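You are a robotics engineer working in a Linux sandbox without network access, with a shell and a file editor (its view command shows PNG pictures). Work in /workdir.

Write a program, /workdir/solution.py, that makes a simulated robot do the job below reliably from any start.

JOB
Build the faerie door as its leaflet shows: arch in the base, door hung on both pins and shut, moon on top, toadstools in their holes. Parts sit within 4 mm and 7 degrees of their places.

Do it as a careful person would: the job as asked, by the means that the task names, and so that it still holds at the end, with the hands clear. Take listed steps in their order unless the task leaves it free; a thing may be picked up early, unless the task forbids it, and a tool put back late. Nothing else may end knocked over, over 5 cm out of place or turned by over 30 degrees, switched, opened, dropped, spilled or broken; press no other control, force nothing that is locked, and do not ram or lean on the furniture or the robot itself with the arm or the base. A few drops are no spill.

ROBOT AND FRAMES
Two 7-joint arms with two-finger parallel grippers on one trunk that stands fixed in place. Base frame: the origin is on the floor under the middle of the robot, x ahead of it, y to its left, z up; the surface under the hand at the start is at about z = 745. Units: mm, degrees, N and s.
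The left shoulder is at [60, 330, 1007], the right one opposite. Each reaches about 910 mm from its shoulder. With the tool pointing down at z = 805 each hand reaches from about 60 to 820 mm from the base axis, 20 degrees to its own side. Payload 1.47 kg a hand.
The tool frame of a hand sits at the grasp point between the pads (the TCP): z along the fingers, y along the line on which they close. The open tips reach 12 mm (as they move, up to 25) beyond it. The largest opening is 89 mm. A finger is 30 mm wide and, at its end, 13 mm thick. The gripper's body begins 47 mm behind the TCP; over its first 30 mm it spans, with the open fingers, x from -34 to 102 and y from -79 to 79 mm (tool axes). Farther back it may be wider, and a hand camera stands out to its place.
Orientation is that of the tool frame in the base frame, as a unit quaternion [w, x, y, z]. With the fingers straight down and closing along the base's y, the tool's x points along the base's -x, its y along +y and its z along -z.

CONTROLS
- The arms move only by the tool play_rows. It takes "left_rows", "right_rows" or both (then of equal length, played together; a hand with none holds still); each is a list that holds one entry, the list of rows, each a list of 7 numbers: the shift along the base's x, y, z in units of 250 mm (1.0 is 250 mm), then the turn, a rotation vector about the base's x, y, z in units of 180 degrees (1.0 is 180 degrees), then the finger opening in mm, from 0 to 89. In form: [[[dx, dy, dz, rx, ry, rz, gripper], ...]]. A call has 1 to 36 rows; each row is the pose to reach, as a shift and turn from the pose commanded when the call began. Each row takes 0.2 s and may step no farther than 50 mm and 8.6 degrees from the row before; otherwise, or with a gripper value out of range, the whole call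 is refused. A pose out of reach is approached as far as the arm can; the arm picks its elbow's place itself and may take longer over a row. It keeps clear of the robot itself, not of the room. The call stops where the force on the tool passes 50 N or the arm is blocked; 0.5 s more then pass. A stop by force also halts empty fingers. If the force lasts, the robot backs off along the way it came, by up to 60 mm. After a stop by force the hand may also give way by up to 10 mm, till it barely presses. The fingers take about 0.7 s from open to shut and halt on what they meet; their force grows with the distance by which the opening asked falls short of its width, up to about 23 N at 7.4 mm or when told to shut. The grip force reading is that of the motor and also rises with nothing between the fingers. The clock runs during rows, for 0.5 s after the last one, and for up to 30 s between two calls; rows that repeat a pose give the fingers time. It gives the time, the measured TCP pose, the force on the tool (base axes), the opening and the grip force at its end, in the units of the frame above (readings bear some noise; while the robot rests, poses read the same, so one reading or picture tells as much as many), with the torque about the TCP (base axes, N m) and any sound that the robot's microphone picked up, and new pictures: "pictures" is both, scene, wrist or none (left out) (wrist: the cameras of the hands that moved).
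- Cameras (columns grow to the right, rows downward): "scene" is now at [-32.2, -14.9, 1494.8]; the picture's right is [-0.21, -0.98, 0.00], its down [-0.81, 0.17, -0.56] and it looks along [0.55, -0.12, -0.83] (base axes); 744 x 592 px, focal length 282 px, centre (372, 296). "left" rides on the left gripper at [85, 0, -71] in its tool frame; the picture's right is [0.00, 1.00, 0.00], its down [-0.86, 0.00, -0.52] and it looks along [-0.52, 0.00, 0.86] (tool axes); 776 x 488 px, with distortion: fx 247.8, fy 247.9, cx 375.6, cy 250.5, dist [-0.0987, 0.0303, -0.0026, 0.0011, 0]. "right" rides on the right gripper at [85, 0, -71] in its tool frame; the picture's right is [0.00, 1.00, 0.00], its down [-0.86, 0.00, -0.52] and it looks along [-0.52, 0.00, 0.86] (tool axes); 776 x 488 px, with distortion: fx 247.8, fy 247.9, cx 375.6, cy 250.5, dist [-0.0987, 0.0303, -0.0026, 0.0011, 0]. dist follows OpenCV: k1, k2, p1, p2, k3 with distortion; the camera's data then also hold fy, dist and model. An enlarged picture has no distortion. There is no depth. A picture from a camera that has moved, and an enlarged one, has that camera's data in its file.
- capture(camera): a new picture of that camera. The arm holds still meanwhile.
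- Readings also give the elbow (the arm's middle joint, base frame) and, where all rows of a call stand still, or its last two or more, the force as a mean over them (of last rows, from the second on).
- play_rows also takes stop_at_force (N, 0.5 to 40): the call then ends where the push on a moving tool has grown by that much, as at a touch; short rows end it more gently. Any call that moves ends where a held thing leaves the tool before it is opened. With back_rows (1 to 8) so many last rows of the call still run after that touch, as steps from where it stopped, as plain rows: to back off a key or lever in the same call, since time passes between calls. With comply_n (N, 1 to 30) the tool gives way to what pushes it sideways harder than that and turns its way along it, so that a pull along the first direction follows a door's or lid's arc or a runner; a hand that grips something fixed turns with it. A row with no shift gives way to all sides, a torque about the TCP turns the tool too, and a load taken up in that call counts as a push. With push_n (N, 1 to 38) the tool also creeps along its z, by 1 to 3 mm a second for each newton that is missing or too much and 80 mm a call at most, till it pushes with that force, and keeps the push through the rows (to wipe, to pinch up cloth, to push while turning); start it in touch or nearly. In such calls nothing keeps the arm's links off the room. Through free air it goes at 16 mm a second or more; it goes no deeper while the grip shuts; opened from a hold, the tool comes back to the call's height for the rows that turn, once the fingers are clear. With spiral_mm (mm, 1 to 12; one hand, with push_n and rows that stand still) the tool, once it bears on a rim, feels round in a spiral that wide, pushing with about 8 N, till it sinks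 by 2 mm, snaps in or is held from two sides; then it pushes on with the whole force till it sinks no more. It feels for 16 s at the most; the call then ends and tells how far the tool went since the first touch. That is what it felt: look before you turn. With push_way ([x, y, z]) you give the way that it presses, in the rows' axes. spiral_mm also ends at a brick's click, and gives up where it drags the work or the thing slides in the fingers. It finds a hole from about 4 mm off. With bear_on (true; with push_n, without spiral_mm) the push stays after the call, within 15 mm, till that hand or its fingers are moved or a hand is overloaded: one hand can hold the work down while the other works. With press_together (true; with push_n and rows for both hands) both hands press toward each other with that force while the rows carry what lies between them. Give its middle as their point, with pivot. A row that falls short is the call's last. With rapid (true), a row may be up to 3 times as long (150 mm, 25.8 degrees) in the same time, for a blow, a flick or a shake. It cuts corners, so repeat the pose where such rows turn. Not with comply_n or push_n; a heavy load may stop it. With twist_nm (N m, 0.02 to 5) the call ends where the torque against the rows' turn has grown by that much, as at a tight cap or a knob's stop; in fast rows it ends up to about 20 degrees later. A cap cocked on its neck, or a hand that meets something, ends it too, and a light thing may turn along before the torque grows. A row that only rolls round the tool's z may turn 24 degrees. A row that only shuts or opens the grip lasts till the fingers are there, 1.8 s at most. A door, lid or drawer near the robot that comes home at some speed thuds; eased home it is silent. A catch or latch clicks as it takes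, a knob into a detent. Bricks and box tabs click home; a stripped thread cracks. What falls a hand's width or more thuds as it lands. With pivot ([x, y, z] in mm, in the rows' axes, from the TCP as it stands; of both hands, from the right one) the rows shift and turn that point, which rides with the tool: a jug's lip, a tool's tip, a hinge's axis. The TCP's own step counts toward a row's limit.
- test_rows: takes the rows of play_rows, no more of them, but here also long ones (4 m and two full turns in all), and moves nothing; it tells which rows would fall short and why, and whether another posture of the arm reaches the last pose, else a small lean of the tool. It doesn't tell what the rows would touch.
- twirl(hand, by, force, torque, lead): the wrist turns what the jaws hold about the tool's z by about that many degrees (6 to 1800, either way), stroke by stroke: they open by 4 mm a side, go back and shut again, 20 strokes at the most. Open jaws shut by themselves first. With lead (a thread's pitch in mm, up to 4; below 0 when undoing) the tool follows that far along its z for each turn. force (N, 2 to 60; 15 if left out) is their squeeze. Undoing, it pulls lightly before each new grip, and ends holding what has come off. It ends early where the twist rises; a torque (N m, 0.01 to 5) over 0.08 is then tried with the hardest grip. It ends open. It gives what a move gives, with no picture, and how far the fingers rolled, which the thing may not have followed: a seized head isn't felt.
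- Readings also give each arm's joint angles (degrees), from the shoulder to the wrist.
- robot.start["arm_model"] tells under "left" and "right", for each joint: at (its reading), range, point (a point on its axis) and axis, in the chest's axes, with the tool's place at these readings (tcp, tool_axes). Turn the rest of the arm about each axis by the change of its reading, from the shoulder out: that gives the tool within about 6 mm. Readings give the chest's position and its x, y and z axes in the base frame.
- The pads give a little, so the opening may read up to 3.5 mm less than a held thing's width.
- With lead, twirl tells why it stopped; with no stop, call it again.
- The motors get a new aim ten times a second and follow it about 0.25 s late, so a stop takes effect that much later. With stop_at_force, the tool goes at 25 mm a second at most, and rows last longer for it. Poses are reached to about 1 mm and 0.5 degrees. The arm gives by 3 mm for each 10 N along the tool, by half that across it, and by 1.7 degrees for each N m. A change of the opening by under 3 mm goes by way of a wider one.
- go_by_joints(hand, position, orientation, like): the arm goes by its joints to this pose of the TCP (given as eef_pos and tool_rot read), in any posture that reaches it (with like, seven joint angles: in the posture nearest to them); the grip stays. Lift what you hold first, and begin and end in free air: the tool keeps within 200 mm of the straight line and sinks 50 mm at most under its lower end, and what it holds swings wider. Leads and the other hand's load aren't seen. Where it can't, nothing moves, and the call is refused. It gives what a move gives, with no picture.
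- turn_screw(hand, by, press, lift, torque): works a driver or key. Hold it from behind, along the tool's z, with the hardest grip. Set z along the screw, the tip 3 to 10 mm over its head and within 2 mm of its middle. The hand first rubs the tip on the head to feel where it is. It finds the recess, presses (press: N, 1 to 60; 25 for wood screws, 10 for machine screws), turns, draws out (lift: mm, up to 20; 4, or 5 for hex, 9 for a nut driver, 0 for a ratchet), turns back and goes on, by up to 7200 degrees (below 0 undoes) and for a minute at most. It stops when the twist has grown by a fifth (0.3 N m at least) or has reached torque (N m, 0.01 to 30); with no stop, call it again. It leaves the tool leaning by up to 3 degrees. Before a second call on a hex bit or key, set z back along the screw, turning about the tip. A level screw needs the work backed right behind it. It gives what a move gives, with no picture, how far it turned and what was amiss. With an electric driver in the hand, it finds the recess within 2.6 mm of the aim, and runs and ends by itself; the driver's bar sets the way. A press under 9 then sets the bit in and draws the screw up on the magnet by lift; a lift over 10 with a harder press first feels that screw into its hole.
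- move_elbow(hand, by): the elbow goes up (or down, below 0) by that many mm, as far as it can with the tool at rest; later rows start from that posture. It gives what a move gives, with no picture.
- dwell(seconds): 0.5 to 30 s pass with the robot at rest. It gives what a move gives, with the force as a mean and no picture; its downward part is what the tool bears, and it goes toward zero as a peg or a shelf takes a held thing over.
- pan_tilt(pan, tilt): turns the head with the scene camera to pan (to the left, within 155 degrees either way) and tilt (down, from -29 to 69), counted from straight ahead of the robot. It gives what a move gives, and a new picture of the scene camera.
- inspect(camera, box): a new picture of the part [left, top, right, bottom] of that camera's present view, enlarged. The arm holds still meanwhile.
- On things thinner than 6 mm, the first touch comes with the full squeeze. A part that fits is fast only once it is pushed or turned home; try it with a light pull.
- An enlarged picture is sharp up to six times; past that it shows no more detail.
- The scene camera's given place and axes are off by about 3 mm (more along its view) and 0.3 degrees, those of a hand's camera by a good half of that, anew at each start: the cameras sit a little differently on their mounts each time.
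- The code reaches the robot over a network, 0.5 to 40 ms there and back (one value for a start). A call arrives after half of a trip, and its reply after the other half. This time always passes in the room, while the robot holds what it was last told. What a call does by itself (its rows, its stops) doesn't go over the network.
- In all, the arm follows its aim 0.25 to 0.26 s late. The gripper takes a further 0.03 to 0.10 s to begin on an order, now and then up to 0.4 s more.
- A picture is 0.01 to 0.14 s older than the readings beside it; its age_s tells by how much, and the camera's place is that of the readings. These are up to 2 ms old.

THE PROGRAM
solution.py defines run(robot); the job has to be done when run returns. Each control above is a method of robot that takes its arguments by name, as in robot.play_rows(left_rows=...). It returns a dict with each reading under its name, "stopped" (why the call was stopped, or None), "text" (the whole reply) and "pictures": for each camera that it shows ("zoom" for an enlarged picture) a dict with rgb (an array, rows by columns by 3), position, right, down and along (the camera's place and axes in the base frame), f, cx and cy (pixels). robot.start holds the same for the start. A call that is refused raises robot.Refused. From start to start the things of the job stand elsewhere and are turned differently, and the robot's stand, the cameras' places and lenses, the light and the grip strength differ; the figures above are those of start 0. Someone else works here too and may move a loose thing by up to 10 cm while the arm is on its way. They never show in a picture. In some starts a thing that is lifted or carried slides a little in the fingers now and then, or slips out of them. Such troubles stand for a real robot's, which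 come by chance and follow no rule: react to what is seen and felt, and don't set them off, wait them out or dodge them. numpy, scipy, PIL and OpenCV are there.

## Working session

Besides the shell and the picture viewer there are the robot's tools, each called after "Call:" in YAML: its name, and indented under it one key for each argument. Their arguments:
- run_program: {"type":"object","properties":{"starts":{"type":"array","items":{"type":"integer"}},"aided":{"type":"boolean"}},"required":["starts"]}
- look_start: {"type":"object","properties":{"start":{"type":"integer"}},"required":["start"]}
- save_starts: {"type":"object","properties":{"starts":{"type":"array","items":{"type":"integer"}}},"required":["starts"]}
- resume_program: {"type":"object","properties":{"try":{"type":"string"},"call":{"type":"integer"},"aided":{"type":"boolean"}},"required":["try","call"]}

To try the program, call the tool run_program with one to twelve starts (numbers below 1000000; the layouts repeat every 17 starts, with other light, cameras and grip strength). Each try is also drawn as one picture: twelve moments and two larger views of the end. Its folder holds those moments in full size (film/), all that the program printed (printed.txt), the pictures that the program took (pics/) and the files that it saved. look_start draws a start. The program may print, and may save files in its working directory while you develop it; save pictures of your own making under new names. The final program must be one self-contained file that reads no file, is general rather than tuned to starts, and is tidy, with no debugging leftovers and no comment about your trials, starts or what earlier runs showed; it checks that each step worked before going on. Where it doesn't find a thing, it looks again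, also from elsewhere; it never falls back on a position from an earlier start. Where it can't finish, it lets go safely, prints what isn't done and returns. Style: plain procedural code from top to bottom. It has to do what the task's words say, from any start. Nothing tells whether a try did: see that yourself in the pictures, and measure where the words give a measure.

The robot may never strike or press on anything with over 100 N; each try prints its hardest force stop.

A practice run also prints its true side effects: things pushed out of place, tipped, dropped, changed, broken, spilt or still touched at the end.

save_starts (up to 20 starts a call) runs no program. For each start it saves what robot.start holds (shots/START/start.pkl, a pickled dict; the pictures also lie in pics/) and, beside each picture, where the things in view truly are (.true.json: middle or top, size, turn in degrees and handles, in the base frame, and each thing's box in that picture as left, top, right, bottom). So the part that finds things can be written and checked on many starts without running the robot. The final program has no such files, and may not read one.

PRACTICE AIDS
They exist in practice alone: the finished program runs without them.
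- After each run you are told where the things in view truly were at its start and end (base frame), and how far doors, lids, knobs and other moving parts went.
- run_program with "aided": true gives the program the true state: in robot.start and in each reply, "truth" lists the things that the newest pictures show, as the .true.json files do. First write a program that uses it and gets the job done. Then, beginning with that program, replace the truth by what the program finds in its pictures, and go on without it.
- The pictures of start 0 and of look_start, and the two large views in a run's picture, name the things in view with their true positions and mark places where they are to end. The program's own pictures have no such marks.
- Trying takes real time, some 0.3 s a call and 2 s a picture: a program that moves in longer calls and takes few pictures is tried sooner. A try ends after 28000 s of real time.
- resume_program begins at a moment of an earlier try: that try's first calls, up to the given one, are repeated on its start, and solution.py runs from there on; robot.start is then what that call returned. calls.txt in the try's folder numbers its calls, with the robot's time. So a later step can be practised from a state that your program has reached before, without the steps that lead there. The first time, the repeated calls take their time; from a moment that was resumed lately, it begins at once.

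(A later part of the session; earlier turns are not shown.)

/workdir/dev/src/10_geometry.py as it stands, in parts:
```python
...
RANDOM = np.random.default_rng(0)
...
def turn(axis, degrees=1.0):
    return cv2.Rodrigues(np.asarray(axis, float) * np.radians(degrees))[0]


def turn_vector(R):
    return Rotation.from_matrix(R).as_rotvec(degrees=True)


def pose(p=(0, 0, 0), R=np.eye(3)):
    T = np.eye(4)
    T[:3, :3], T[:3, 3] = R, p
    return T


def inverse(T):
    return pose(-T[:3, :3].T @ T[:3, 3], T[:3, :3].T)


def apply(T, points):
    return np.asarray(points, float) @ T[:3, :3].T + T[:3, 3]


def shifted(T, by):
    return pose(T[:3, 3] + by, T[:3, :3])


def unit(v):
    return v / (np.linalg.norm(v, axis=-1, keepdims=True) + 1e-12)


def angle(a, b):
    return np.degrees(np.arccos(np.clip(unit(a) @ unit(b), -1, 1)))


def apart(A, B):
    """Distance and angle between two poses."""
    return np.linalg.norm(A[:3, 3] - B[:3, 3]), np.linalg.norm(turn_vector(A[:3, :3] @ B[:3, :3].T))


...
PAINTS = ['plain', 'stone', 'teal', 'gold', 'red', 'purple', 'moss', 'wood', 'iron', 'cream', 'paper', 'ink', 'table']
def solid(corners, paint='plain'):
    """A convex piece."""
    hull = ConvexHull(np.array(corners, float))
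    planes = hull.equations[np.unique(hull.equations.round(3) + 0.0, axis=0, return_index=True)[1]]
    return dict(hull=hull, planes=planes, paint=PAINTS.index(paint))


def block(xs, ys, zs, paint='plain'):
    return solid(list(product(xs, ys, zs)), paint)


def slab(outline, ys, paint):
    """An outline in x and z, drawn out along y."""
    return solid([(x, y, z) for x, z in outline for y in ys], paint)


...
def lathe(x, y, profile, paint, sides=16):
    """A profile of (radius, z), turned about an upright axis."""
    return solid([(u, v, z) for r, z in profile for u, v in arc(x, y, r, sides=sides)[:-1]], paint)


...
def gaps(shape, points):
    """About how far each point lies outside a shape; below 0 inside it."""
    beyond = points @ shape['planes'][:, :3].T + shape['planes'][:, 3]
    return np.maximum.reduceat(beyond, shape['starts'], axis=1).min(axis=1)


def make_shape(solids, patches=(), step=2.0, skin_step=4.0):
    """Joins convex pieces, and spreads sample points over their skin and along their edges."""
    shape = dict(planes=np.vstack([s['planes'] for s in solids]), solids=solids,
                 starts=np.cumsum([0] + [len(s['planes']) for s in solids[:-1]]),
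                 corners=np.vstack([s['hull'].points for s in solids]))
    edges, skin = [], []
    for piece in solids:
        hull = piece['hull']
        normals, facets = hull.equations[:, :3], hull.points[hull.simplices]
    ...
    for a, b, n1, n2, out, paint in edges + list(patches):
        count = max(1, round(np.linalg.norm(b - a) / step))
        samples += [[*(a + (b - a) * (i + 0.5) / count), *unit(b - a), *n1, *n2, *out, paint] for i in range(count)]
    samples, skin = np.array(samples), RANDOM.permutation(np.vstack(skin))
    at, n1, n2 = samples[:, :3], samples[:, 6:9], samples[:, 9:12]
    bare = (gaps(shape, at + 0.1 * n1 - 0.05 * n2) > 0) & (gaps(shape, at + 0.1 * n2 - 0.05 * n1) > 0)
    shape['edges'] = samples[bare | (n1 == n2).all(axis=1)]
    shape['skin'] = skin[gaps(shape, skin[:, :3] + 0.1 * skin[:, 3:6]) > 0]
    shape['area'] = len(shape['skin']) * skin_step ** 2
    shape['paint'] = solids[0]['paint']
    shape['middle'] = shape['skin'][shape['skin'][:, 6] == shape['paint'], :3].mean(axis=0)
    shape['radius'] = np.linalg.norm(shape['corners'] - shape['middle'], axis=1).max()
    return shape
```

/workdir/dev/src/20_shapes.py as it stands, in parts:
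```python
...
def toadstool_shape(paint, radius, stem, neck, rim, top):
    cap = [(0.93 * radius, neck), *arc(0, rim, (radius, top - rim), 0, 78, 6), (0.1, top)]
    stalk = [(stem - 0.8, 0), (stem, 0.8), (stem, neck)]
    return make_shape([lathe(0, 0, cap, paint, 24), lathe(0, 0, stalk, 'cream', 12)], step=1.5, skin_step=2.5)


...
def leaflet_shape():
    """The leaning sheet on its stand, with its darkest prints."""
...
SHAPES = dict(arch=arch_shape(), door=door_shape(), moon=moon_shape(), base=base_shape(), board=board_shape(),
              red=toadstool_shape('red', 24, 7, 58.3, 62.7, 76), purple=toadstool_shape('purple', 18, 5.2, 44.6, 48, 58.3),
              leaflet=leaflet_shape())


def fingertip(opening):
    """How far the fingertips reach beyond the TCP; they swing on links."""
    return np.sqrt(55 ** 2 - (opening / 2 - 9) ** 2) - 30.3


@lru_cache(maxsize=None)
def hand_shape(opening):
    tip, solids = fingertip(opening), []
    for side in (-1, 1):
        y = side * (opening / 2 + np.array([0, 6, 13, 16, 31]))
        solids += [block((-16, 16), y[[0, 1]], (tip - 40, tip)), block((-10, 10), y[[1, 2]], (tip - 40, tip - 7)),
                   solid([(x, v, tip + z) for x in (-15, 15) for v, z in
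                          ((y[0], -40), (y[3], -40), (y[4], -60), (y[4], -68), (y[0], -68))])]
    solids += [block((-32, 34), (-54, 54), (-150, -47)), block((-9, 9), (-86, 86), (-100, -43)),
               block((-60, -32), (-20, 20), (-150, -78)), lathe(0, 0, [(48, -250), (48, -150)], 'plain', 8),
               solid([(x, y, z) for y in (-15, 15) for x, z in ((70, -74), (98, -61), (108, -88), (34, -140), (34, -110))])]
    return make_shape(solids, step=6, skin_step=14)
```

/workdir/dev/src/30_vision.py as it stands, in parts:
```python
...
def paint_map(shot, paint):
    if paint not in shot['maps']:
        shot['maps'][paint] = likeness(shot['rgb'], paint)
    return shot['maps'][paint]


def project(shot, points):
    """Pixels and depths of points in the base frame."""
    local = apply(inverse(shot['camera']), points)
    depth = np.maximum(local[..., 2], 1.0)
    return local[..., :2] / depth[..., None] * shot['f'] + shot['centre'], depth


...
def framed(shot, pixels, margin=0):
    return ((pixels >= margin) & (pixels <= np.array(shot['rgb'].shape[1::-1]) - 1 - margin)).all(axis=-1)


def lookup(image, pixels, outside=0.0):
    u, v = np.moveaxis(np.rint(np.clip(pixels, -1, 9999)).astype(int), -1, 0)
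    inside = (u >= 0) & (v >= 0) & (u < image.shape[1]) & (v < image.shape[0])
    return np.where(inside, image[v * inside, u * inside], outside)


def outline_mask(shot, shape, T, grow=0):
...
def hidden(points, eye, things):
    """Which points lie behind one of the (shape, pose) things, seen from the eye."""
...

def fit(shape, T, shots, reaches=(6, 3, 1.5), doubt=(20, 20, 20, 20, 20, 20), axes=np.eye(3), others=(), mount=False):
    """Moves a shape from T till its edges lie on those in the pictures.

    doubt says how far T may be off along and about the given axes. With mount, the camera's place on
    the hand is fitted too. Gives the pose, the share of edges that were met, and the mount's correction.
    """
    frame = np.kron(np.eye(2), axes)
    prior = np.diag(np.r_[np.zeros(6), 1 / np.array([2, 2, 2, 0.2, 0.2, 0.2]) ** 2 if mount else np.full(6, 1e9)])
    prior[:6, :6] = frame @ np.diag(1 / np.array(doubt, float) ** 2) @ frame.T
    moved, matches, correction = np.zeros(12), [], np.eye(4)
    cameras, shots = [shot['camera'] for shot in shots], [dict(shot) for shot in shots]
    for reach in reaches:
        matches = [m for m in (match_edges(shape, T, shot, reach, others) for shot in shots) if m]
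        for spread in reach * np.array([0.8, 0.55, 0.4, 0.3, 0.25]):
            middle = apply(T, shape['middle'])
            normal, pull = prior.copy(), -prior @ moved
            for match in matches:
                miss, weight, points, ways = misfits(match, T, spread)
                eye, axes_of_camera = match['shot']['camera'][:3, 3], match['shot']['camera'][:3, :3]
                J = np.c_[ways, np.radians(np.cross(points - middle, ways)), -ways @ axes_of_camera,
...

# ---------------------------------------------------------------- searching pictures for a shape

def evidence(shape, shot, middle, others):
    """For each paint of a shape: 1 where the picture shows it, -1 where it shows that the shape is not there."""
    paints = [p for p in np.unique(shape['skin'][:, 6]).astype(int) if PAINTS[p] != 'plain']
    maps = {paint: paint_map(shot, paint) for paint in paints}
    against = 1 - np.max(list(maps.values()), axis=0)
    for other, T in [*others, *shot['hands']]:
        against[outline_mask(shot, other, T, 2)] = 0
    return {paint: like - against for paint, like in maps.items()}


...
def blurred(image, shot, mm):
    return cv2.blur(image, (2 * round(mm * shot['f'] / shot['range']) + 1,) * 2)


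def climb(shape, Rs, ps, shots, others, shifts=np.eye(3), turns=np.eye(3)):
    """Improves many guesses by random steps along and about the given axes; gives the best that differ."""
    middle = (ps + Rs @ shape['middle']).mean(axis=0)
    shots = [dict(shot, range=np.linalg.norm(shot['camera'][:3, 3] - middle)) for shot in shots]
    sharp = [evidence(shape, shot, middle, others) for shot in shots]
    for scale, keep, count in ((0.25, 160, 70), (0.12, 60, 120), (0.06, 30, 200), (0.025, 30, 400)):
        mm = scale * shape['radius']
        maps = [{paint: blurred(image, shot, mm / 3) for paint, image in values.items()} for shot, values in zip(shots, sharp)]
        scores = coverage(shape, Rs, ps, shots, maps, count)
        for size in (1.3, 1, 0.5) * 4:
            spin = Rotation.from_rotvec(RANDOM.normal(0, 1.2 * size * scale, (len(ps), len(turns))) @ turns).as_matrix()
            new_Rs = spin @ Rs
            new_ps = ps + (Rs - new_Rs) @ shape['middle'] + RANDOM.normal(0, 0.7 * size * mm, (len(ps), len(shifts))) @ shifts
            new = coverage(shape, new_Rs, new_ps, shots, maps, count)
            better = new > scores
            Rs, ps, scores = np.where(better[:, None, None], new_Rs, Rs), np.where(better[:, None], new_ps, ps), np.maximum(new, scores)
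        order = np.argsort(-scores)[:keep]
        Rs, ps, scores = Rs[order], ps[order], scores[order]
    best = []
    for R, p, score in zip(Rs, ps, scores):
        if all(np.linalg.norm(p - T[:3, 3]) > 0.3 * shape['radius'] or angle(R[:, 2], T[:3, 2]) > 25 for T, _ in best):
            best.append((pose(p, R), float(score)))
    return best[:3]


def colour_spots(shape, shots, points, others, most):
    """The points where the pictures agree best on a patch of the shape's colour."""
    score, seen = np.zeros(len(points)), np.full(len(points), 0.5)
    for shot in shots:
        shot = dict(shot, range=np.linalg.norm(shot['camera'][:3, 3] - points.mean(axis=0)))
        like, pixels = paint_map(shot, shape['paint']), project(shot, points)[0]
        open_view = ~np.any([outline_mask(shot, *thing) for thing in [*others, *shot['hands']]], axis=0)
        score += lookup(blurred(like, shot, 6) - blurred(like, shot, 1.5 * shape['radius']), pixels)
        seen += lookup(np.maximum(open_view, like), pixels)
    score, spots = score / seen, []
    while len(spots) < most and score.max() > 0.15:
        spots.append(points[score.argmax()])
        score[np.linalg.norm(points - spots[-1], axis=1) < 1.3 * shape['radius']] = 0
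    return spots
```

```bash
cd /workdir && python3 - <<'E'
p='dev/src/10_geometry.py';s=open(p).read()
s=s.replace("""def unit(v):""","""def between(A, B, share):
    spin = turn(turn_vector(B[:3, :3] @ A[:3, :3].T), share)
    return pose(A[:3, 3] + share * (B[:3, 3] - A[:3, 3]), spin @ A[:3, :3])


def unit(v):""")
s=s.replace("""def make_shape(""","""def least_gap(shape, T, points, most=30.0):
    \"\"\"The smallest gap between a shape at T and any of the points, counted up to most.\"\"\"
    local = apply(inverse(T), points)
    near = ((local > shape['box'][0] - most) & (local < shape['box'][1] + most)).all(axis=1)
    return min(most, gaps(shape, local[near]).min()) if near.any() else most


def make_shape(""")
s=s.replace("""    shape['area'] = len(shape['skin']) * skin_step ** 2
""","""    shape['box'] = shape['corners'].min(axis=0), shape['corners'].max(axis=0)
    shape['points'] = np.vstack([np.unique(shape['corners'].round(), axis=0), RANDOM.permutation(shape['edges'])[:400, :3],
                                 shape['skin'][:300, :3]])
""")
s=s.replace("np.unique(shape['corners'].round(), axis=0)","np.unique(shape['corners'].round(1), axis=0)")
open(p,'w').write(s)

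p='dev/src/20_shapes.py';s=open(p).read()
s=s.replace("""    return make_shape([lathe(0, 0, cap, paint, 24), lathe(0, 0, stalk, 'cream', 12)], step=1.5, skin_step=2.5)""",
"""    return dict(make_shape([lathe(0, 0, cap, paint, 24), lathe(0, 0, stalk, 'cream', 12)], step=1.5, skin_step=2.5), round=True)""")
s=s.replace("""              leaflet=leaflet_shape())
""","""              leaflet=leaflet_shape())

# Room to keep out of. The table, the clutter beyond the board's ends and the space over things not yet
# found are placed by the board; the walls and the robot's own stands are in the base frame.
ZONES = dict(table=[block((-900, 900), (-900, 900), (-300, 0))], unknown=[block((-330, 330), (-600, 600), (0, 190))],
             clutter=[solid([(x, side * y, z) for x in (-300, 300) for y, z in ((330, 0), (330, 60), (385, 115), (900, 115), (900, 0))])
                      for side in (-1, 1)],
             walls=[block((-500, 1500), (side * 540, side * 900), (0, 2000)) for side in (-1, 1)]
             + [lathe(x, y, [(r, 0), (r, top)], 'plain', 8) for x, y, r, top in ((60, 330, 85, 1100), (60, -330, 85, 1100), (-20, 0, 70, 1600))])
SHAPES.update({name: make_shape(solids, step=500, skin_step=200) for name, solids in ZONES.items()})
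""")
s=s.replace("""        solids += [block((-16, 16), y[[0, 1]], (tip - 40, tip)), block((-10, 10), y[[1, 2]], (tip - 40, tip - 7)),""",
"""        pad = [(-16, tip - 40), (16, tip - 40), (16, tip - 2.5), (13.5, tip), (-13.5, tip), (-16, tip - 2.5)]
        solids += [slab(pad, y[[0, 1]], 'plain'), block((-10, 10), y[[1, 2]], (tip - 40, tip - 7)),""")
s=s.replace("def hand_shape(opening):","def hand_shape(opening):\n    \"\"\"Fingers, links, body, wrist and camera, in the tool frame.\"\"\"")
open(p,'w').write(s)

p='dev/src/30_vision.py';s=open(p).read()
s=s.replace("""    prior[:6, :6] = frame @ np.diag(1 / np.array(doubt, float) ** 2) @ frame.T
""","""    prior[:6, :6] = frame @ np.diag(1 / np.array(doubt, float) ** 2) @ frame.T
    if 'round' in shape:
        prior[3:6, 3:6] += 100 * np.outer(T[:3, 2], T[:3, 2])
""")
s=s.replace("""    prior = np.diag(np.r_[np.zeros(6), 1 / np.array([2, 2, 2, 0.2, 0.2, 0.2]) ** 2 if mount else np.full(6, 1e9)])""",
"""    prior = np.diag(np.r_[np.zeros(6), 1 / (mount * np.array([2, 2, 3, 0.2, 0.2, 0.2]) + 1e-4) ** 2])""")
s=s.replace("others=(), mount=False):","others=(), mount=0):")
s=s.replace("""With mount, the camera's place on
    the hand is fitted too.""","""With mount over 0, the camera's
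    place on its mount is fitted too.""")
a=s.index('def evidence(');b=s.index('def climb(')
s=s[:a]+'''def evidence(shape, shot, others):
    """For each paint of a shape: 1 where the picture shows it, -1 where it shows that the shape is not there."""
    maps = np.array([paint_map(shot, paint) for paint in np.unique(painted(shape)[:, 6]).astype(int)])
    against = 1 - maps.max(axis=0)
    for other, T in [*others, *shot['hands']]:
        against[outline_mask(shot, other, T, 2)] = 0
    return maps - against


def painted(shape):
    return shape['skin'][shape['skin'][:, 6] != PAINTS.index('plain')]


def shrunk(image, shot, mm):
    """A picture averaged over cells some mm wide and framed with zeros, and the cells' width in pixels."""
    cell = max(1, round(mm * shot['f'] / shot['range']))
    rows, columns = np.array(image.shape) // cell
    small = cv2.resize(image[:rows * cell, :columns * cell], (columns, rows), interpolation=cv2.INTER_AREA)
    return np.pad(cv2.blur(small, (3, 3)), 1), cell


def coverage(skin, layers, Rs, ps, shots, maps):
    """How well skin points would cover their paints in the pictures, for many poses at once."""
    total, points = 0, np.float32(np.c_[skin[:, :3], np.ones(len(skin))].T)
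    for shot, (images, cell) in zip(shots, maps):
        (u0, v0), f, (_, rows, columns) = (shot['centre'] + 0.5) / cell + 1, shot['f'] / cell, images.shape
        lens = np.array([[f, 0, u0], [0, f, v0], [0, 0, 1]]) @ shot['camera'][:3, :3].T
        away = ps - shot['camera'][:3, 3]
        matrices = np.float32(lens @ np.concatenate([Rs, away[..., None]], axis=2)).transpose(1, 0, 2)
        u, v, depth = (matrices.reshape(-1, 4) @ points).reshape(3, len(ps), -1)
        near = 1 / np.maximum(depth, 20)
        cells = (v * near).clip(0, rows - 1).astype('i4') * columns + (u * near).clip(0, columns - 1).astype('i4')
        facing = np.float32(np.einsum('pi,pij->pj', -unit(away), Rs)) @ np.float32(skin[:, 3:6].T)
        weight = facing.clip(0) * np.minimum(np.float32(shot['range']) * near, 1.3) ** 2
        total = total + (images.take(cells + layers * rows * columns) * weight).sum(axis=1)
    return 4 * total / len(skin) / len(shots)


'''+s[b:]
s=s.replace("""    sharp = [evidence(shape, shot, middle, others) for shot in shots]
""","""    sharp, skin = [evidence(shape, shot, others) for shot in shots], painted(shape)
    layers = np.unique(skin[:, 6], return_inverse=True)[1]
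""")
s=s.replace("""        maps = [{paint: blurred(image, shot, mm / 3) for paint, image in values.items()} for shot, values in zip(shots, sharp)]
        scores = coverage(shape, Rs, ps, shots, maps, count)
""","""        maps = [[shrunk(image, shot, mm / 5) for image in images] for shot, images in zip(shots, sharp)]
        maps = [(np.array([image for image, _ in pairs]), pairs[0][1]) for pairs in maps]
        scores = coverage(skin[:count], layers[:count], Rs, ps, shots, maps)
""").replace("new = coverage(shape, new_Rs, new_ps, shots, maps, count)","new = coverage(skin[:count], layers[:count], new_Rs, new_ps, shots, maps)")
s=s.replace("""        shot = dict(shot, range=np.linalg.norm(shot['camera'][:3, 3] - points.mean(axis=0)))
        like, pixels = paint_map(shot, shape['paint']), project(shot, points)[0]
""","""        like, pixels = paint_map(shot, shape['paint']), project(shot, points)[0]
        scale = shot['f'] / np.linalg.norm(shot['camera'][:3, 3] - points.mean(axis=0))
        spot, around = (cv2.blur(like, (2 * round(mm * scale) + 1,) * 2) for mm in (6, 1.5 * shape['radius']))
""").replace("score += lookup(blurred(like, shot, 6) - blurred(like, shot, 1.5 * shape['radius']), pixels)","score += lookup(spot - around, pixels)")
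s=s.replace("""

# ---------------------------------------------------------------- searching""","""

def colour_share(shape, T, shots, others):
    \"\"\"The share of the shape's visible skin that has its colour in the pictures.\"\"\"
    skin = shape['skin'][shape['skin'][:, 6] == shape['paint']][:400]
    points, met, seen = apply(T, skin[:, :3]), 0, 3
    for shot in shots:
        eye, pixels = shot['camera'][:3, 3], project(shot, points)[0]
        facing = (skin[:, 3:6] @ T[:3, :3].T * unit(eye - points)).sum(axis=1).clip(0) * framed(shot, pixels)
        facing[facing > 0] *= ~hidden(points[facing > 0], eye, [(shape, T), *others, *shot['hands']])
        met, seen = met + facing @ lookup(paint_map(shot, shape['paint']), pixels), seen + facing.sum()
    return float(met / seen)


# ---------------------------------------------------------------- searching""")
open(p,'w').write(s)
E
cat > dev/src/40_arms.py <<'E'


# ---------------------------------------------------------------- arms

HANDS = ('left', 'right')
DOWN = np.diag([-1.0, 1, -1])
PARKED = dict(left=pose((280, 390, 1120), turn(Z, 90) @ DOWN), right=pose((280, -370, 1120), turn(Z, -90) @ DOWN))
LOWEST_JOINTS = np.array([-170, -110, -1, 15, -165, 14, -167])
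HIGHEST_JOINTS = np.array([170, 110, 1, 143, 165, 160, 167])
# How near a hand may come to each thing.
MARGINS = dict(table=0.7, board=0.7, base=1, arch=1, door=2, moon=3, red=3, purple=3, leaflet=6, clutter=0, walls=0, unknown=0)

STATE = {}  # the robot, and its newest readings
GRIP = {}   # the opening last asked of each hand
HELD = {}   # for a hand that holds a part: its name, and its pose in the tool frame
WORLD = {}  # the pose of each thing and zone


class Setback(Exception):
    """A step did not go as planned."""


def command(control, **arguments):
    try:
        reply = getattr(STATE['robot'], control)(**arguments)
    except STATE['robot'].Refused as refusal:
        raise Setback(f'{control} was refused: {refusal}')
    STATE.update(reply)
    return reply


def tool(hand):
    w, x, y, z = STATE[hand + '_tool_rot']
    return pose(STATE[hand + '_eef_pos'], Rotation.from_quat([x, y, z, w]).as_matrix())


def joints(hand):
    return np.array(STATE[hand + '_joint angles'], float)


def other_hand(hand):
    return HANDS[hand == 'left']


def forward(hand, q):
    """The tool's pose, and a point on and the direction of each joint's axis."""
    model = STATE['arm_model'][hand]
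    R, p = np.array(STATE['chest axes'], float).T, np.array(STATE['chest position'], float)
    points, axes = [], []
    for point, axis, change in zip(np.array(model['point']), np.array(model['axis']), q - model['at']):
        points.append(R @ point + p)
        axes.append(R @ axis)
        R = R @ turn(axis, change)
        p = points[-1] - R @ point
    return pose(R @ model['tcp'] + p, R @ np.array(model['tool_axes']).T), np.array(points), np.array(axes)


def posture(hand, T, near=None):
    """Joint angles that bring the tool to T with the elbow upright, or None."""
    if near is None:
        _, points, axes = forward(hand, np.zeros(7))
        x, y, _ = apply(T, (0, 0, -250)) - points[0]
        q = np.array([np.degrees(np.arctan2(y, x)) * axes[0, 2], 0, 0, 95, 0, 85, 0])
        now, _, axes = forward(hand, q)
        twist = now[:3, :3].T @ T[:3, :3]
        q[6] = np.degrees(np.arctan2(twist[1, 0] - twist[0, 1], twist[0, 0] + twist[1, 1])) * (axes[6] @ now[:3, 2])
    else:
        q = near * (1, 1, 0, 1, 1, 1, 1)
    for _ in range(20):
        now, points, axes = forward(hand, q)
        error = np.r_[(T[:3, 3] - now[:3, 3]) / 300, cv2.Rodrigues(T[:3, :3] @ now[:3, :3].T)[0].ravel()]
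        if np.linalg.norm(error) < 0.003:
            q[6] = (q[6] + 180) % 360 - 180
            return q if (q > LOWEST_JOINTS).all() and (q < HIGHEST_JOINTS).all() else None
        J = np.r_[np.cross(axes, now[:3, 3] - points).T / 300, axes.T] * (1, 1, 0, 1, 1, 1, 1)
        step = J.T @ np.linalg.solve(J @ J.T + 0.002 * np.eye(6), error)
        q = q + np.degrees(step) * min(1, 0.5 / abs(step).max())
        q[3] = min(q[3], 150)
    return None


def arm_balls(hand, q):
    """Centres and radii of balls that cover the forearm and wrist (the first eight), the upper arm and the hand."""
    T, points, _ = forward(hand, q)
    forearm = [points[3] + share * (points[5] - points[3]) for share in np.linspace(0, 1, 6)]
    wrist = apply(T, [(0, 0, -265), (0, 0, -200)])
    rest = [points[1], (points[1] + points[3]) / 2, *apply(T, [(0, 0, -90), (75, 0, -90), (0, 0, -10)])]
    return np.array([*forearm, *wrist, *rest]), np.array([80, 75, 70, 65, 65, 65, 60, 55, 80, 75, 95, 45, 65])


def room(hand, T, q, opening, load=None, ignore=()):
    """How many mm the arm, the hand and its load have to spare, up to about 25."""
    fingers, (balls, radii) = hand_shape(round(opening)), arm_balls(hand, q)
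    theirs, their_radii = arm_balls(other_hand(hand), joints(other_hand(hand)))
    spare = (np.linalg.norm(balls[:, None] - theirs, axis=2) - radii[:, None] - their_radii).min()
    if apart(tool(other_hand(hand)), PARKED[other_hand(hand)])[0] > 30:
        spare = 25.0
    own = apply(T, fingers['points'])
    carried = apply(T @ load[1], SHAPES[load[0]]['points']) if load else np.zeros((0, 3))
    for name, place in WORLD.items():
        shape = SHAPES[name]
        if name in ignore or spare < 0:
            continue
        gap = min(least_gap(shape, place, carried), (gaps(shape, apply(inverse(place), balls[:8])) - radii[:8]).min())
        if shape['radius'] < 100:
            gap = min(gap, least_gap(fingers, T, apply(place, shape['points'])))
        else:
            gap = min(gap, least_gap(shape, place, own))
        spare = min(spare, gap - MARGINS[name])
    return min(spare, 25.0)


def line(A, B, step=25.0, degrees=7.0):
    distance, turned = apart(A, B)
    count = int(max(distance / step, turned / degrees)) + 1
    return [between(A, B, (i + 1) / count) for i in range(count)]


def route(hand, start, q0, end, q1, opening, load=None, ignore=()):
    """A low path with room to spare between two poses: up, across and down. None if there is none."""
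    shoulder = forward(hand, q0)[1][0]
    ends = [(T[:3, 3], room(hand, T, q, opening, load, ignore)) for T, q in ((start, q0), (end, q1))]

    def passable(poses, q):
        for T in poses:
            after = posture(hand, T, q)
            if after is None or abs(after - q).max() > 30:
                return None
            wanted = min([18] + [spare - 1 + 0.15 * np.linalg.norm(T[:3, 3] - p) for p, spare in ends])
            if room(hand, T, after, opening, load, ignore) < wanted:
                return None
            q = after
        return q

    def tops(T, q):
        found = [(0, T, q)]
        for inward in (0, 0.5):
            way, last, after = Z + inward * unit((shoulder - T[:3, 3]) * (1, 1, 0)), T, q
            for rise in (30, 65, 110, 160, 220, 290):
                top = shifted(T, rise * way)
                after = passable(line(last, top), after) if top[2, 3] < 1200 else None
                if after is None:
                    break
                found.append((rise * (1 + inward), top, after))
                last = top
        return found

    def across(A, qa, B, qb):
        count = int(max(apart(A, B)[0] / 25, abs(qb - qa).sum() / 7)) + 1
        poses = [pose(A[:3, 3] + s * (B[:3, 3] - A[:3, 3]), forward(hand, qa + s * (qb - qa))[0][:3, :3])
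                 for s in np.arange(1, count) / count] + [B]
        middle = count // 2
        q = posture(hand, poses[middle], (qa + qb) / 2)
        likely = q is not None and passable([poses[middle]], q) is not None
        return poses if likely and passable(poses, qa) is not None else None

    direct = across(start, q0, end, q1)
    if direct:
        return direct
    pairs = sorted(product(tops(start, q0), tops(end, q1)), key=lambda pair: pair[0][0] + pair[1][0])
    for (_, A, qa), (_, B, qb) in pairs[1:]:
        poses = across(A, qa, B, qb)
        if poses:
            return line(start, A) + poses + line(B, end)
    return None


def play(hand, poses, opening=None, **options):
    """Moves through the poses. Gives why it stopped early, or None."""
    GRIP[hand] = GRIP[hand] if opening is None else float(opening)
    for first in range(0, len(poses), 36):
        start = tool(hand)
        rows, last = [], start
        for T in poses[first:first + 36]:
            last = line(last, T, 48, 8.4)[0]
            rows.append([*((last[:3, 3] - start[:3, 3]) / 250).tolist(),
                         *(turn_vector(last[:3, :3] @ start[:3, :3].T) / 180).tolist(), GRIP[hand]])
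        reply = command('play_rows', **{hand + '_rows': [rows]}, **options)
        if hand in HELD and GRIP[hand] == 0 and ('left the tool' in str(reply['stopped']) or reply[hand + '_grip_width'] < 2):
            raise Setback(f'the {HELD.pop(hand)[0]} left the fingers')
        if reply['stopped']:
            return reply['stopped']
    return None


def follow(hand, poses, opening=None):
    stopped = play(hand, poses + poses[-1:], opening)
    distance, turned = apart(tool(hand), poses[-1])
    if stopped or distance > 8 or turned > 4:
        raise Setback(f'the {hand} arm did not get there ({stopped})')


def settle(hand, T, **options):
    """A short straight move, corrected till the tool reads T."""
    for _ in range(4):
        stopped = play(hand, line(tool(hand), T, 4 if options else 12, 3) + [T], **options)
        distance, turned = apart(tool(hand), T)
        if stopped or (distance < 0.3 and turned < 0.25):
            return stopped
    return None


def feel(hand, T, step, force):
    """Goes straight to T in short steps, but no farther than a touch. Gives whether it touched."""
    return bool(play(hand, line(tool(hand), T, step, 2), stop_at_force=force))


def swing(hand, T):
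    """Goes to T by the joints, with the elbow upright. For free air only."""
    x, y, z, w = Rotation.from_matrix(T[:3, :3]).as_quat().tolist()
    like = posture(hand, T)
    command('go_by_joints', hand=hand, position=T[:3, 3].tolist(), orientation=[w, x, y, z],
            like=(joints(hand) if like is None else like).tolist())


def plan_travel(hand, T, opening):
    q1 = posture(hand, T)
    load, start = HELD.get(hand), tool(hand)
    q0 = posture(hand, start, joints(hand))
    width = STATE[hand + '_grip_width'] if load else max(opening, STATE[hand + '_grip_width'])
    return None if q1 is None else route(hand, start, joints(hand) if q0 is None else q0, T, q1, width, load)


def travel(hand, T, opening=None):
    """Takes the hand and its load to T by a clear path, with the other arm out of the way."""
    park(other_hand(hand))
    poses = plan_travel(hand, T, opening or GRIP[hand])
    if poses is None:
        raise Setback(f'no clear path for the {hand} hand')
    follow(hand, poses, opening)


def rise(hand):
    """Takes the hand up, and a little towards its shoulder, till it is over everything on the table."""
    T = tool(hand)
    lift = WORLD['table'][2, 3] + 270 - T[2, 3]
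    if lift > 0:
        inward = unit((forward(hand, joints(hand))[1][0] - T[:3, 3]) * (1, 1, 0))
        back = shifted(T, -min(lift, 50) * T[:3, 2])
        top = shifted(back, Z * (T[2, 3] + lift - back[2, 3]) + inward * 0.3 * lift * (joints(hand)[3] > 115))
        play(hand, line(T, back, 10) + line(back, top))


def park(hand):
    if max(apart(tool(hand), PARKED[hand])) > 20:
        rise(hand)
        swing(hand, PARKED[hand])
E
cat > dev/src/50_looking.py <<'E'


# ---------------------------------------------------------------- looking

PARTS = ('arch', 'door', 'moon', 'red', 'purple')
WHITE = {}  # for each camera: the table's colour
MOUNT = {}  # for each camera: the correction of its given pose


def camera_pose(picture):
    left, _, right = np.linalg.svd(np.array([picture['right'], picture['down'], picture['along']]).T)
    return pose(picture['position'], left @ right)


def camera_on_tool(hand):
    start = STATE['robot'].start
    w, x, y, z = start[hand + '_tool_rot']
    return inverse(pose(start[hand + '_eef_pos'], Rotation.from_quat([x, y, z, w]).as_matrix())) @ camera_pose(start['pictures'][hand])


def photograph(camera, points, margin=15):
    """An enlarged picture of the points, with some mm around them."""
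    lens = STATE['robot'].start['pictures'][camera]
    eye = STATE['scene'] if camera == 'scene' else tool(camera) @ camera_on_tool(camera)
    local = apply(inverse(eye), points)
    depth = np.maximum(local[:, 2:], 40)
    flat = np.vstack([(local[:, :2] + side * margin) / depth for side in (-1, 1)]).clip(-1.3, 1.3)
    k1, k2 = lens.get('dist', (0, 0))[:2]
    r2 = (flat ** 2).sum(axis=1, keepdims=True)
    size = np.array(lens['rgb'].shape[1::-1])
    pixels = (flat * (1 + k1 * r2 + k2 * r2 ** 2) * lens['f'] + (lens['cx'], lens['cy'])).clip(0, size)
    half = size / 2 * np.clip((np.ptp(pixels, axis=0) / size).max(), 1 / 6, 1)
    centre = np.clip((pixels.min(axis=0) + pixels.max(axis=0)) / 2, half, size - half)
    box = np.rint([*(centre - half), *(centre + half)]).astype(int).tolist()
    picture = command('inspect', camera=camera, box=box)['pictures']['zoom']
    shot = dict(rgb=cv2.GaussianBlur(np.float32(picture['rgb']), (0, 0), 0.8), f=picture['f'], maps={},
                camera=camera_pose(picture) @ MOUNT[camera], centre=np.array([picture['cx'], picture['cy']]) - 0.5,
                hands=[(hand_shape(round(STATE[hand + '_grip_width'])), tool(hand)) for hand in HANDS])
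    if camera not in WHITE:
        WHITE[camera] = table_colour(shot)
    shot['rgb'] /= WHITE[camera]
    return shot


def table_colour(shot):
    grid = apply(WORLD['table'], [(x, y, 0) for x in range(-350, 351, 10) for y in range(-220, 221, 10)])
    pixels = project(shot, grid)[0]
    u, v = np.rint(pixels[framed(shot, pixels)]).astype(int).T
    colours = shot['rgb'][v, u]
    greyness = colours.min(axis=1) / (colours.max(axis=1) + 1)
    colours = colours[greyness >= min(0.75, np.percentile(greyness, 85))]
    return np.median(colours[colours.sum(axis=1) >= np.percentile(colours.sum(axis=1), 40)], axis=0)


def corners(name, T=None):
    return apply(WORLD[name] if T is None else T, SHAPES[name]['corners'])


def in_the_way(name, supports=True):
    """The other things that may hide some of this one."""
    names = PARTS + (('base', 'board') if supports else ())
    return ([(SHAPES[n], WORLD[n]) for n in names if n != name and n in WORLD]
            + [(SHAPES[n], tool(hand) @ G) for hand, (n, G) in HELD.items() if n != name])


def viewpoint(hand, middle, distance, sights, name=None, lean=10):
    """Takes the hand to where its camera sees the middle from a new side. Gives whether it could."""
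    lens, now, options = camera_on_tool(hand)[:3, 3], joints(hand), []
    spot = lens + distance * np.array([-0.36, 0, 0.93])
    probes = apply(WORLD[name], painted(SHAPES[name])[:60, :3]) if name in WORLD else middle[None]
    for yaw, tilt, back in product(range(0, 360, 30), (-15, 0, 15, 30, 45), (0, 50, 110)):
        R = turn(Z, yaw) @ DOWN @ turn(Y, -tilt)
        T = pose(middle - R @ (spot + back * unit(spot - lens)), R)
        sight = unit(apply(T, lens) - middle)
        sameness = max([0] + [45 - angle(sight, earlier) for earlier in sights])
        options.append((sameness + 0.15 * back + 0.4 * abs(tilt - lean), T, sight))
    options.sort(key=lambda option: option[0])
    scored = []
    for cost, T, sight in options:
        if scored and cost > min(score[0] for score in scored) and len(scored) > 5:
            break
        q = posture(hand, T)
        if q is not None and room(hand, T, q, 89) > 12:
            covered = hidden(probes, apply(T, lens), in_the_way(name, False)).mean()
            scored.append((cost + 0.05 * abs(q - now).max() + 60 * covered, T, sight))
    for _, T, sight in sorted(scored, key=lambda score: score[0])[:4]:
        poses = plan_travel(hand, T, 89)
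        if poses:
            follow(hand, poses, 89)
            sights.append(sight)
            return True
    return False


def views(hand, name, leans=(10, 10), margin=20):
    """Pictures of a thing from several sides."""
    park(other_hand(hand))
    shape, sights = SHAPES[name], []
    middle, distance = apply(WORLD[name], shape['middle']), 165 + 0.9 * shape['radius']
    return [photograph(hand, corners(name), margin) for lean in leans if viewpoint(hand, middle, distance, sights, name, lean)]


def nearest_hand(point):
    """The hand to look with: the one that is out already, unless the point is far from it."""
    def cost(hand):
        distance = np.linalg.norm((point - forward(hand, joints(hand))[1][0])[:2])
        return max(distance, 600) + 0.1 * distance + 60 * (apart(tool(hand), PARKED[hand])[0] < 20)
    return min(HANDS, key=cost)


def measure(name, T, shots, reaches=(6, 3, 1.5, 1), doubt=(20,) * 6, axes=np.eye(3)):
    """Fits a thing to pictures. Gives its pose, and from 0 to 1 how sure it is that the thing is there."""
    others = in_the_way(name)
    T, met, _ = fit(SHAPES[name], T, shots, reaches, doubt, axes, others)
    return T, met * min(1, colour_share(SHAPES[name], T, shots, others) / 0.7)


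def rests(name, T):
    """Whether a part at T would touch something without sinking into the table or the leaflet."""
    points = apply(T, SHAPES[name]['points'])
    gap = {n: least_gap(SHAPES[n], WORLD[n], points) for n in WORLD if n not in (name, 'unknown', 'clutter', 'walls')}
    return min(gap.values()) < 8 and gap['table'] > -6 and gap.get('leaflet', 0) > -8


def search(name, shots, points):
    """The likeliest pose of a part near any of the points, however it lies, and how sure that is."""
    shape, others, found = SHAPES[name], in_the_way(name, False), [(None, 0)]
    skin = shape['skin'][shape['skin'][:, 6] == shape['paint'], :3]
    if 'leaflet' in WORLD:
        points = points[gaps(SHAPES['leaflet'], apply(inverse(WORLD['leaflet']), points)) > 6]
    for spot in colour_spots(shape, shots, points, others, 5):
        Rs = Rotation.from_quat(RANDOM.normal(size=(1500, 4))).as_matrix()
        ps = spot - np.einsum('nij,nj->ni', Rs, RANDOM.choice(skin, len(Rs)))
        for guess, _ in climb(shape, Rs, ps, shots, others):
            for spin in (0, 180) if name in ('arch', 'door') else (0,):
                T, sure = measure(name, guess @ pose(R=turn(Z, spin)), shots, (8, 4, 2, 1.5))
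                found.append((T, sure * (1 if rests(name, T) else 0.4)))
        if max(sure for _, sure in found) > 0.5:
            break
    return max(found, key=lambda candidate: candidate[1])


def search_flat(name, shots, z, yaws):
    """The likeliest pose of a thing that stands flat at height z, and how sure that is."""
    Rs = np.array([turn(Z, yaw) for yaw in RANDOM.uniform(*yaws, 2500)])
    ps = RANDOM.uniform((280, -480, z), (900, 480, z), (len(Rs), 3))
    found = []
    for guess, score in climb(SHAPES[name], Rs, ps, shots, in_the_way(name, False), np.array([X, Y]), np.array([Z])):
        for spin in (0, 180):
            T = guess @ pose(R=turn(Z, spin))
            if yaws[0] <= np.degrees(np.arctan2(T[1, 0], T[0, 0])) <= yaws[1]:
                T, sure = measure(name, T, shots, (16, 8, 4, 2), (20, 20, 0.3, 0.03, 0.03, 10))
                found.append((T, sure * min(1, max(score, 0) / 0.6)))
    return max(found + [(None, 0)], key=lambda candidate: candidate[1])


def grid_around(T, half_width, half_depth, step=8):
    """Points over the table around a pose."""
    xs, ys = np.arange(-half_width, half_width + 1, step), np.arange(-half_depth, half_depth + 1, step)
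    return apply(T, list(product(xs, ys, (6, 16, 35, 60, 80, 120))))


def set_board(T):
    WORLD.update(board=T, table=T, clutter=pose(T[:3, 3]))


def scene_picture(pan, tilt):
    """Both arms out of the way, and the table as the head sees it."""
    for hand in HANDS:
        park(hand)
    STATE['scene'] = camera_pose(command('pan_tilt', pan=pan, tilt=tilt)['pictures']['scene'])
    return photograph('scene', apply(WORLD['table'], list(product((-450, 450), (-250, 380), (0, 220)))), 0)


def find_furniture():
    """The board, the base and the leaflet, roughly, from the head."""
    for pan, tilt in ((0, 54), (-12, 50), (12, 58)):
        shots = [scene_picture(pan, tilt)]
        z = WORLD['table'][2, 3]
        found = dict(board=search_flat('board', shots, z, (-175, -5)), base=search_flat('base', shots, z + 9, (-180, 180)),
                     leaflet=search_flat('leaflet', shots, z, (-150, -30)))
        WORLD.update({name: T for name, (T, sure) in found.items() if sure > 0.15})
        if all(name in WORLD for name in found):
            break
    if 'board' not in WORLD or 'base' not in WORLD:
        raise Setback('the board or the base is not to be seen')
    set_board(WORLD['board'])
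    return shots[0]


def calibrate(hand, doubt):
    """Finds how a camera sits on its hand, from pictures of the base taken at several turns and leans."""
    shots = views(hand, 'base', (0, 35, 0, 35))
    T, met, correction = fit(SHAPES['base'], WORLD['base'], shots, (16, 8, 4, 2, 1.5, 1), doubt, mount=1)
    if met < 0.35:
        raise Setback(f'the {hand} camera does not see the base')
    WORLD['base'], MOUNT[hand] = T, MOUNT[hand] @ correction


def overview(hand):
    """Wide pictures of the board and the table around it, from above."""
    park(other_hand(hand))
    shots, sights = [], []
    for x in (-120, 120, 0):
        middle = apply(WORLD['board'], (x, 0, 20))
        if viewpoint(hand, middle, 340, sights, lean=0):
            shots.append(photograph(hand, apply(WORLD['board'], list(product((x - 230, x + 230), (-220, 220), (0,)))), 0))
    return shots


def find_parts(shots):
    """Confirms each part where it was last seen, or else searches the whole table for it."""
    for name in ('door', 'red', 'purple', 'moon', 'arch'):
        T, sure = measure(name, WORLD[name], shots, (8, 4, 2, 1.5)) if name in WORLD else (None, 0)
        if sure < 0.4:
            T, sure = max((T, sure), search(name, shots, grid_around(WORLD['board'], 400, 300)), key=lambda found: found[1])
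        WORLD.pop(name, None)
        if sure > 0.15:
            WORLD[name] = T


def survey():
    """Looks over the whole table from a safe height."""
    for hand in HANDS:
        rise(hand)
    WORLD['unknown'] = WORLD['table']
    shots = overview(nearest_hand(WORLD['board'][:3, 3]))
    del WORLD['unknown']
    set_board(measure('board', WORLD['board'], shots, (16, 8, 4, 2))[0])
    scene = scene_picture(RANDOM.uniform(-8, 8), 54)
    correction = fit(SHAPES['board'], WORLD['board'], [scene], (16, 8, 4, 2), (0.01,) * 6, others=in_the_way('board'), mount=3)[2]
    MOUNT['scene'], scene['camera'] = MOUNT['scene'] @ correction, scene['camera'] @ correction
    shots.append(scene)
    if 'leaflet' in WORLD:
        WORLD['leaflet'] = measure('leaflet', WORLD['leaflet'], [scene], (16, 8, 4), (20, 20, 0.3, 0.03, 0.03, 10))[0]
    T, sure = measure('base', WORLD['base'], shots, (8, 4, 2), (5, 5, 0.1, 0.03, 0.03, 3))
    if sure < 0.3:
        T, sure = search_flat('base', shots, WORLD['base'][2, 3], (-180, 180))
    WORLD['base'] = T if sure > 0.2 else WORLD['base']
    find_parts(shots)


def locate(name):
    """Measures a thing from close by; if it is not where it was, looks around it and then over the whole table."""
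    for _ in range(5):
        if name in WORLD:
            before = WORLD[name]
            hand = nearest_hand(before[:3, 3])
            shots = views(hand, name) or views(other_hand(hand), name)
            T, sure = measure(name, before, shots) if shots else (None, 0)
            if sure < 0.45 and shots and name in PARTS:
                ground = pose((*apply(before, SHAPES[name]['middle'])[:2], WORLD['table'][2, 3]))
                T, sure = max((T, sure), search(name, shots, grid_around(ground, 100, 100, 5)), key=lambda found: found[1])
            if sure > 0.3:
                WORLD[name] = T
                if len(shots) > 1 and np.linalg.norm(corners(name).mean(axis=0) - corners(name, before).mean(axis=0)) < 25:
                    return
                continue
        survey()
    raise Setback(f'the {name} is not to be found')
E
```

```text
(no output)
```

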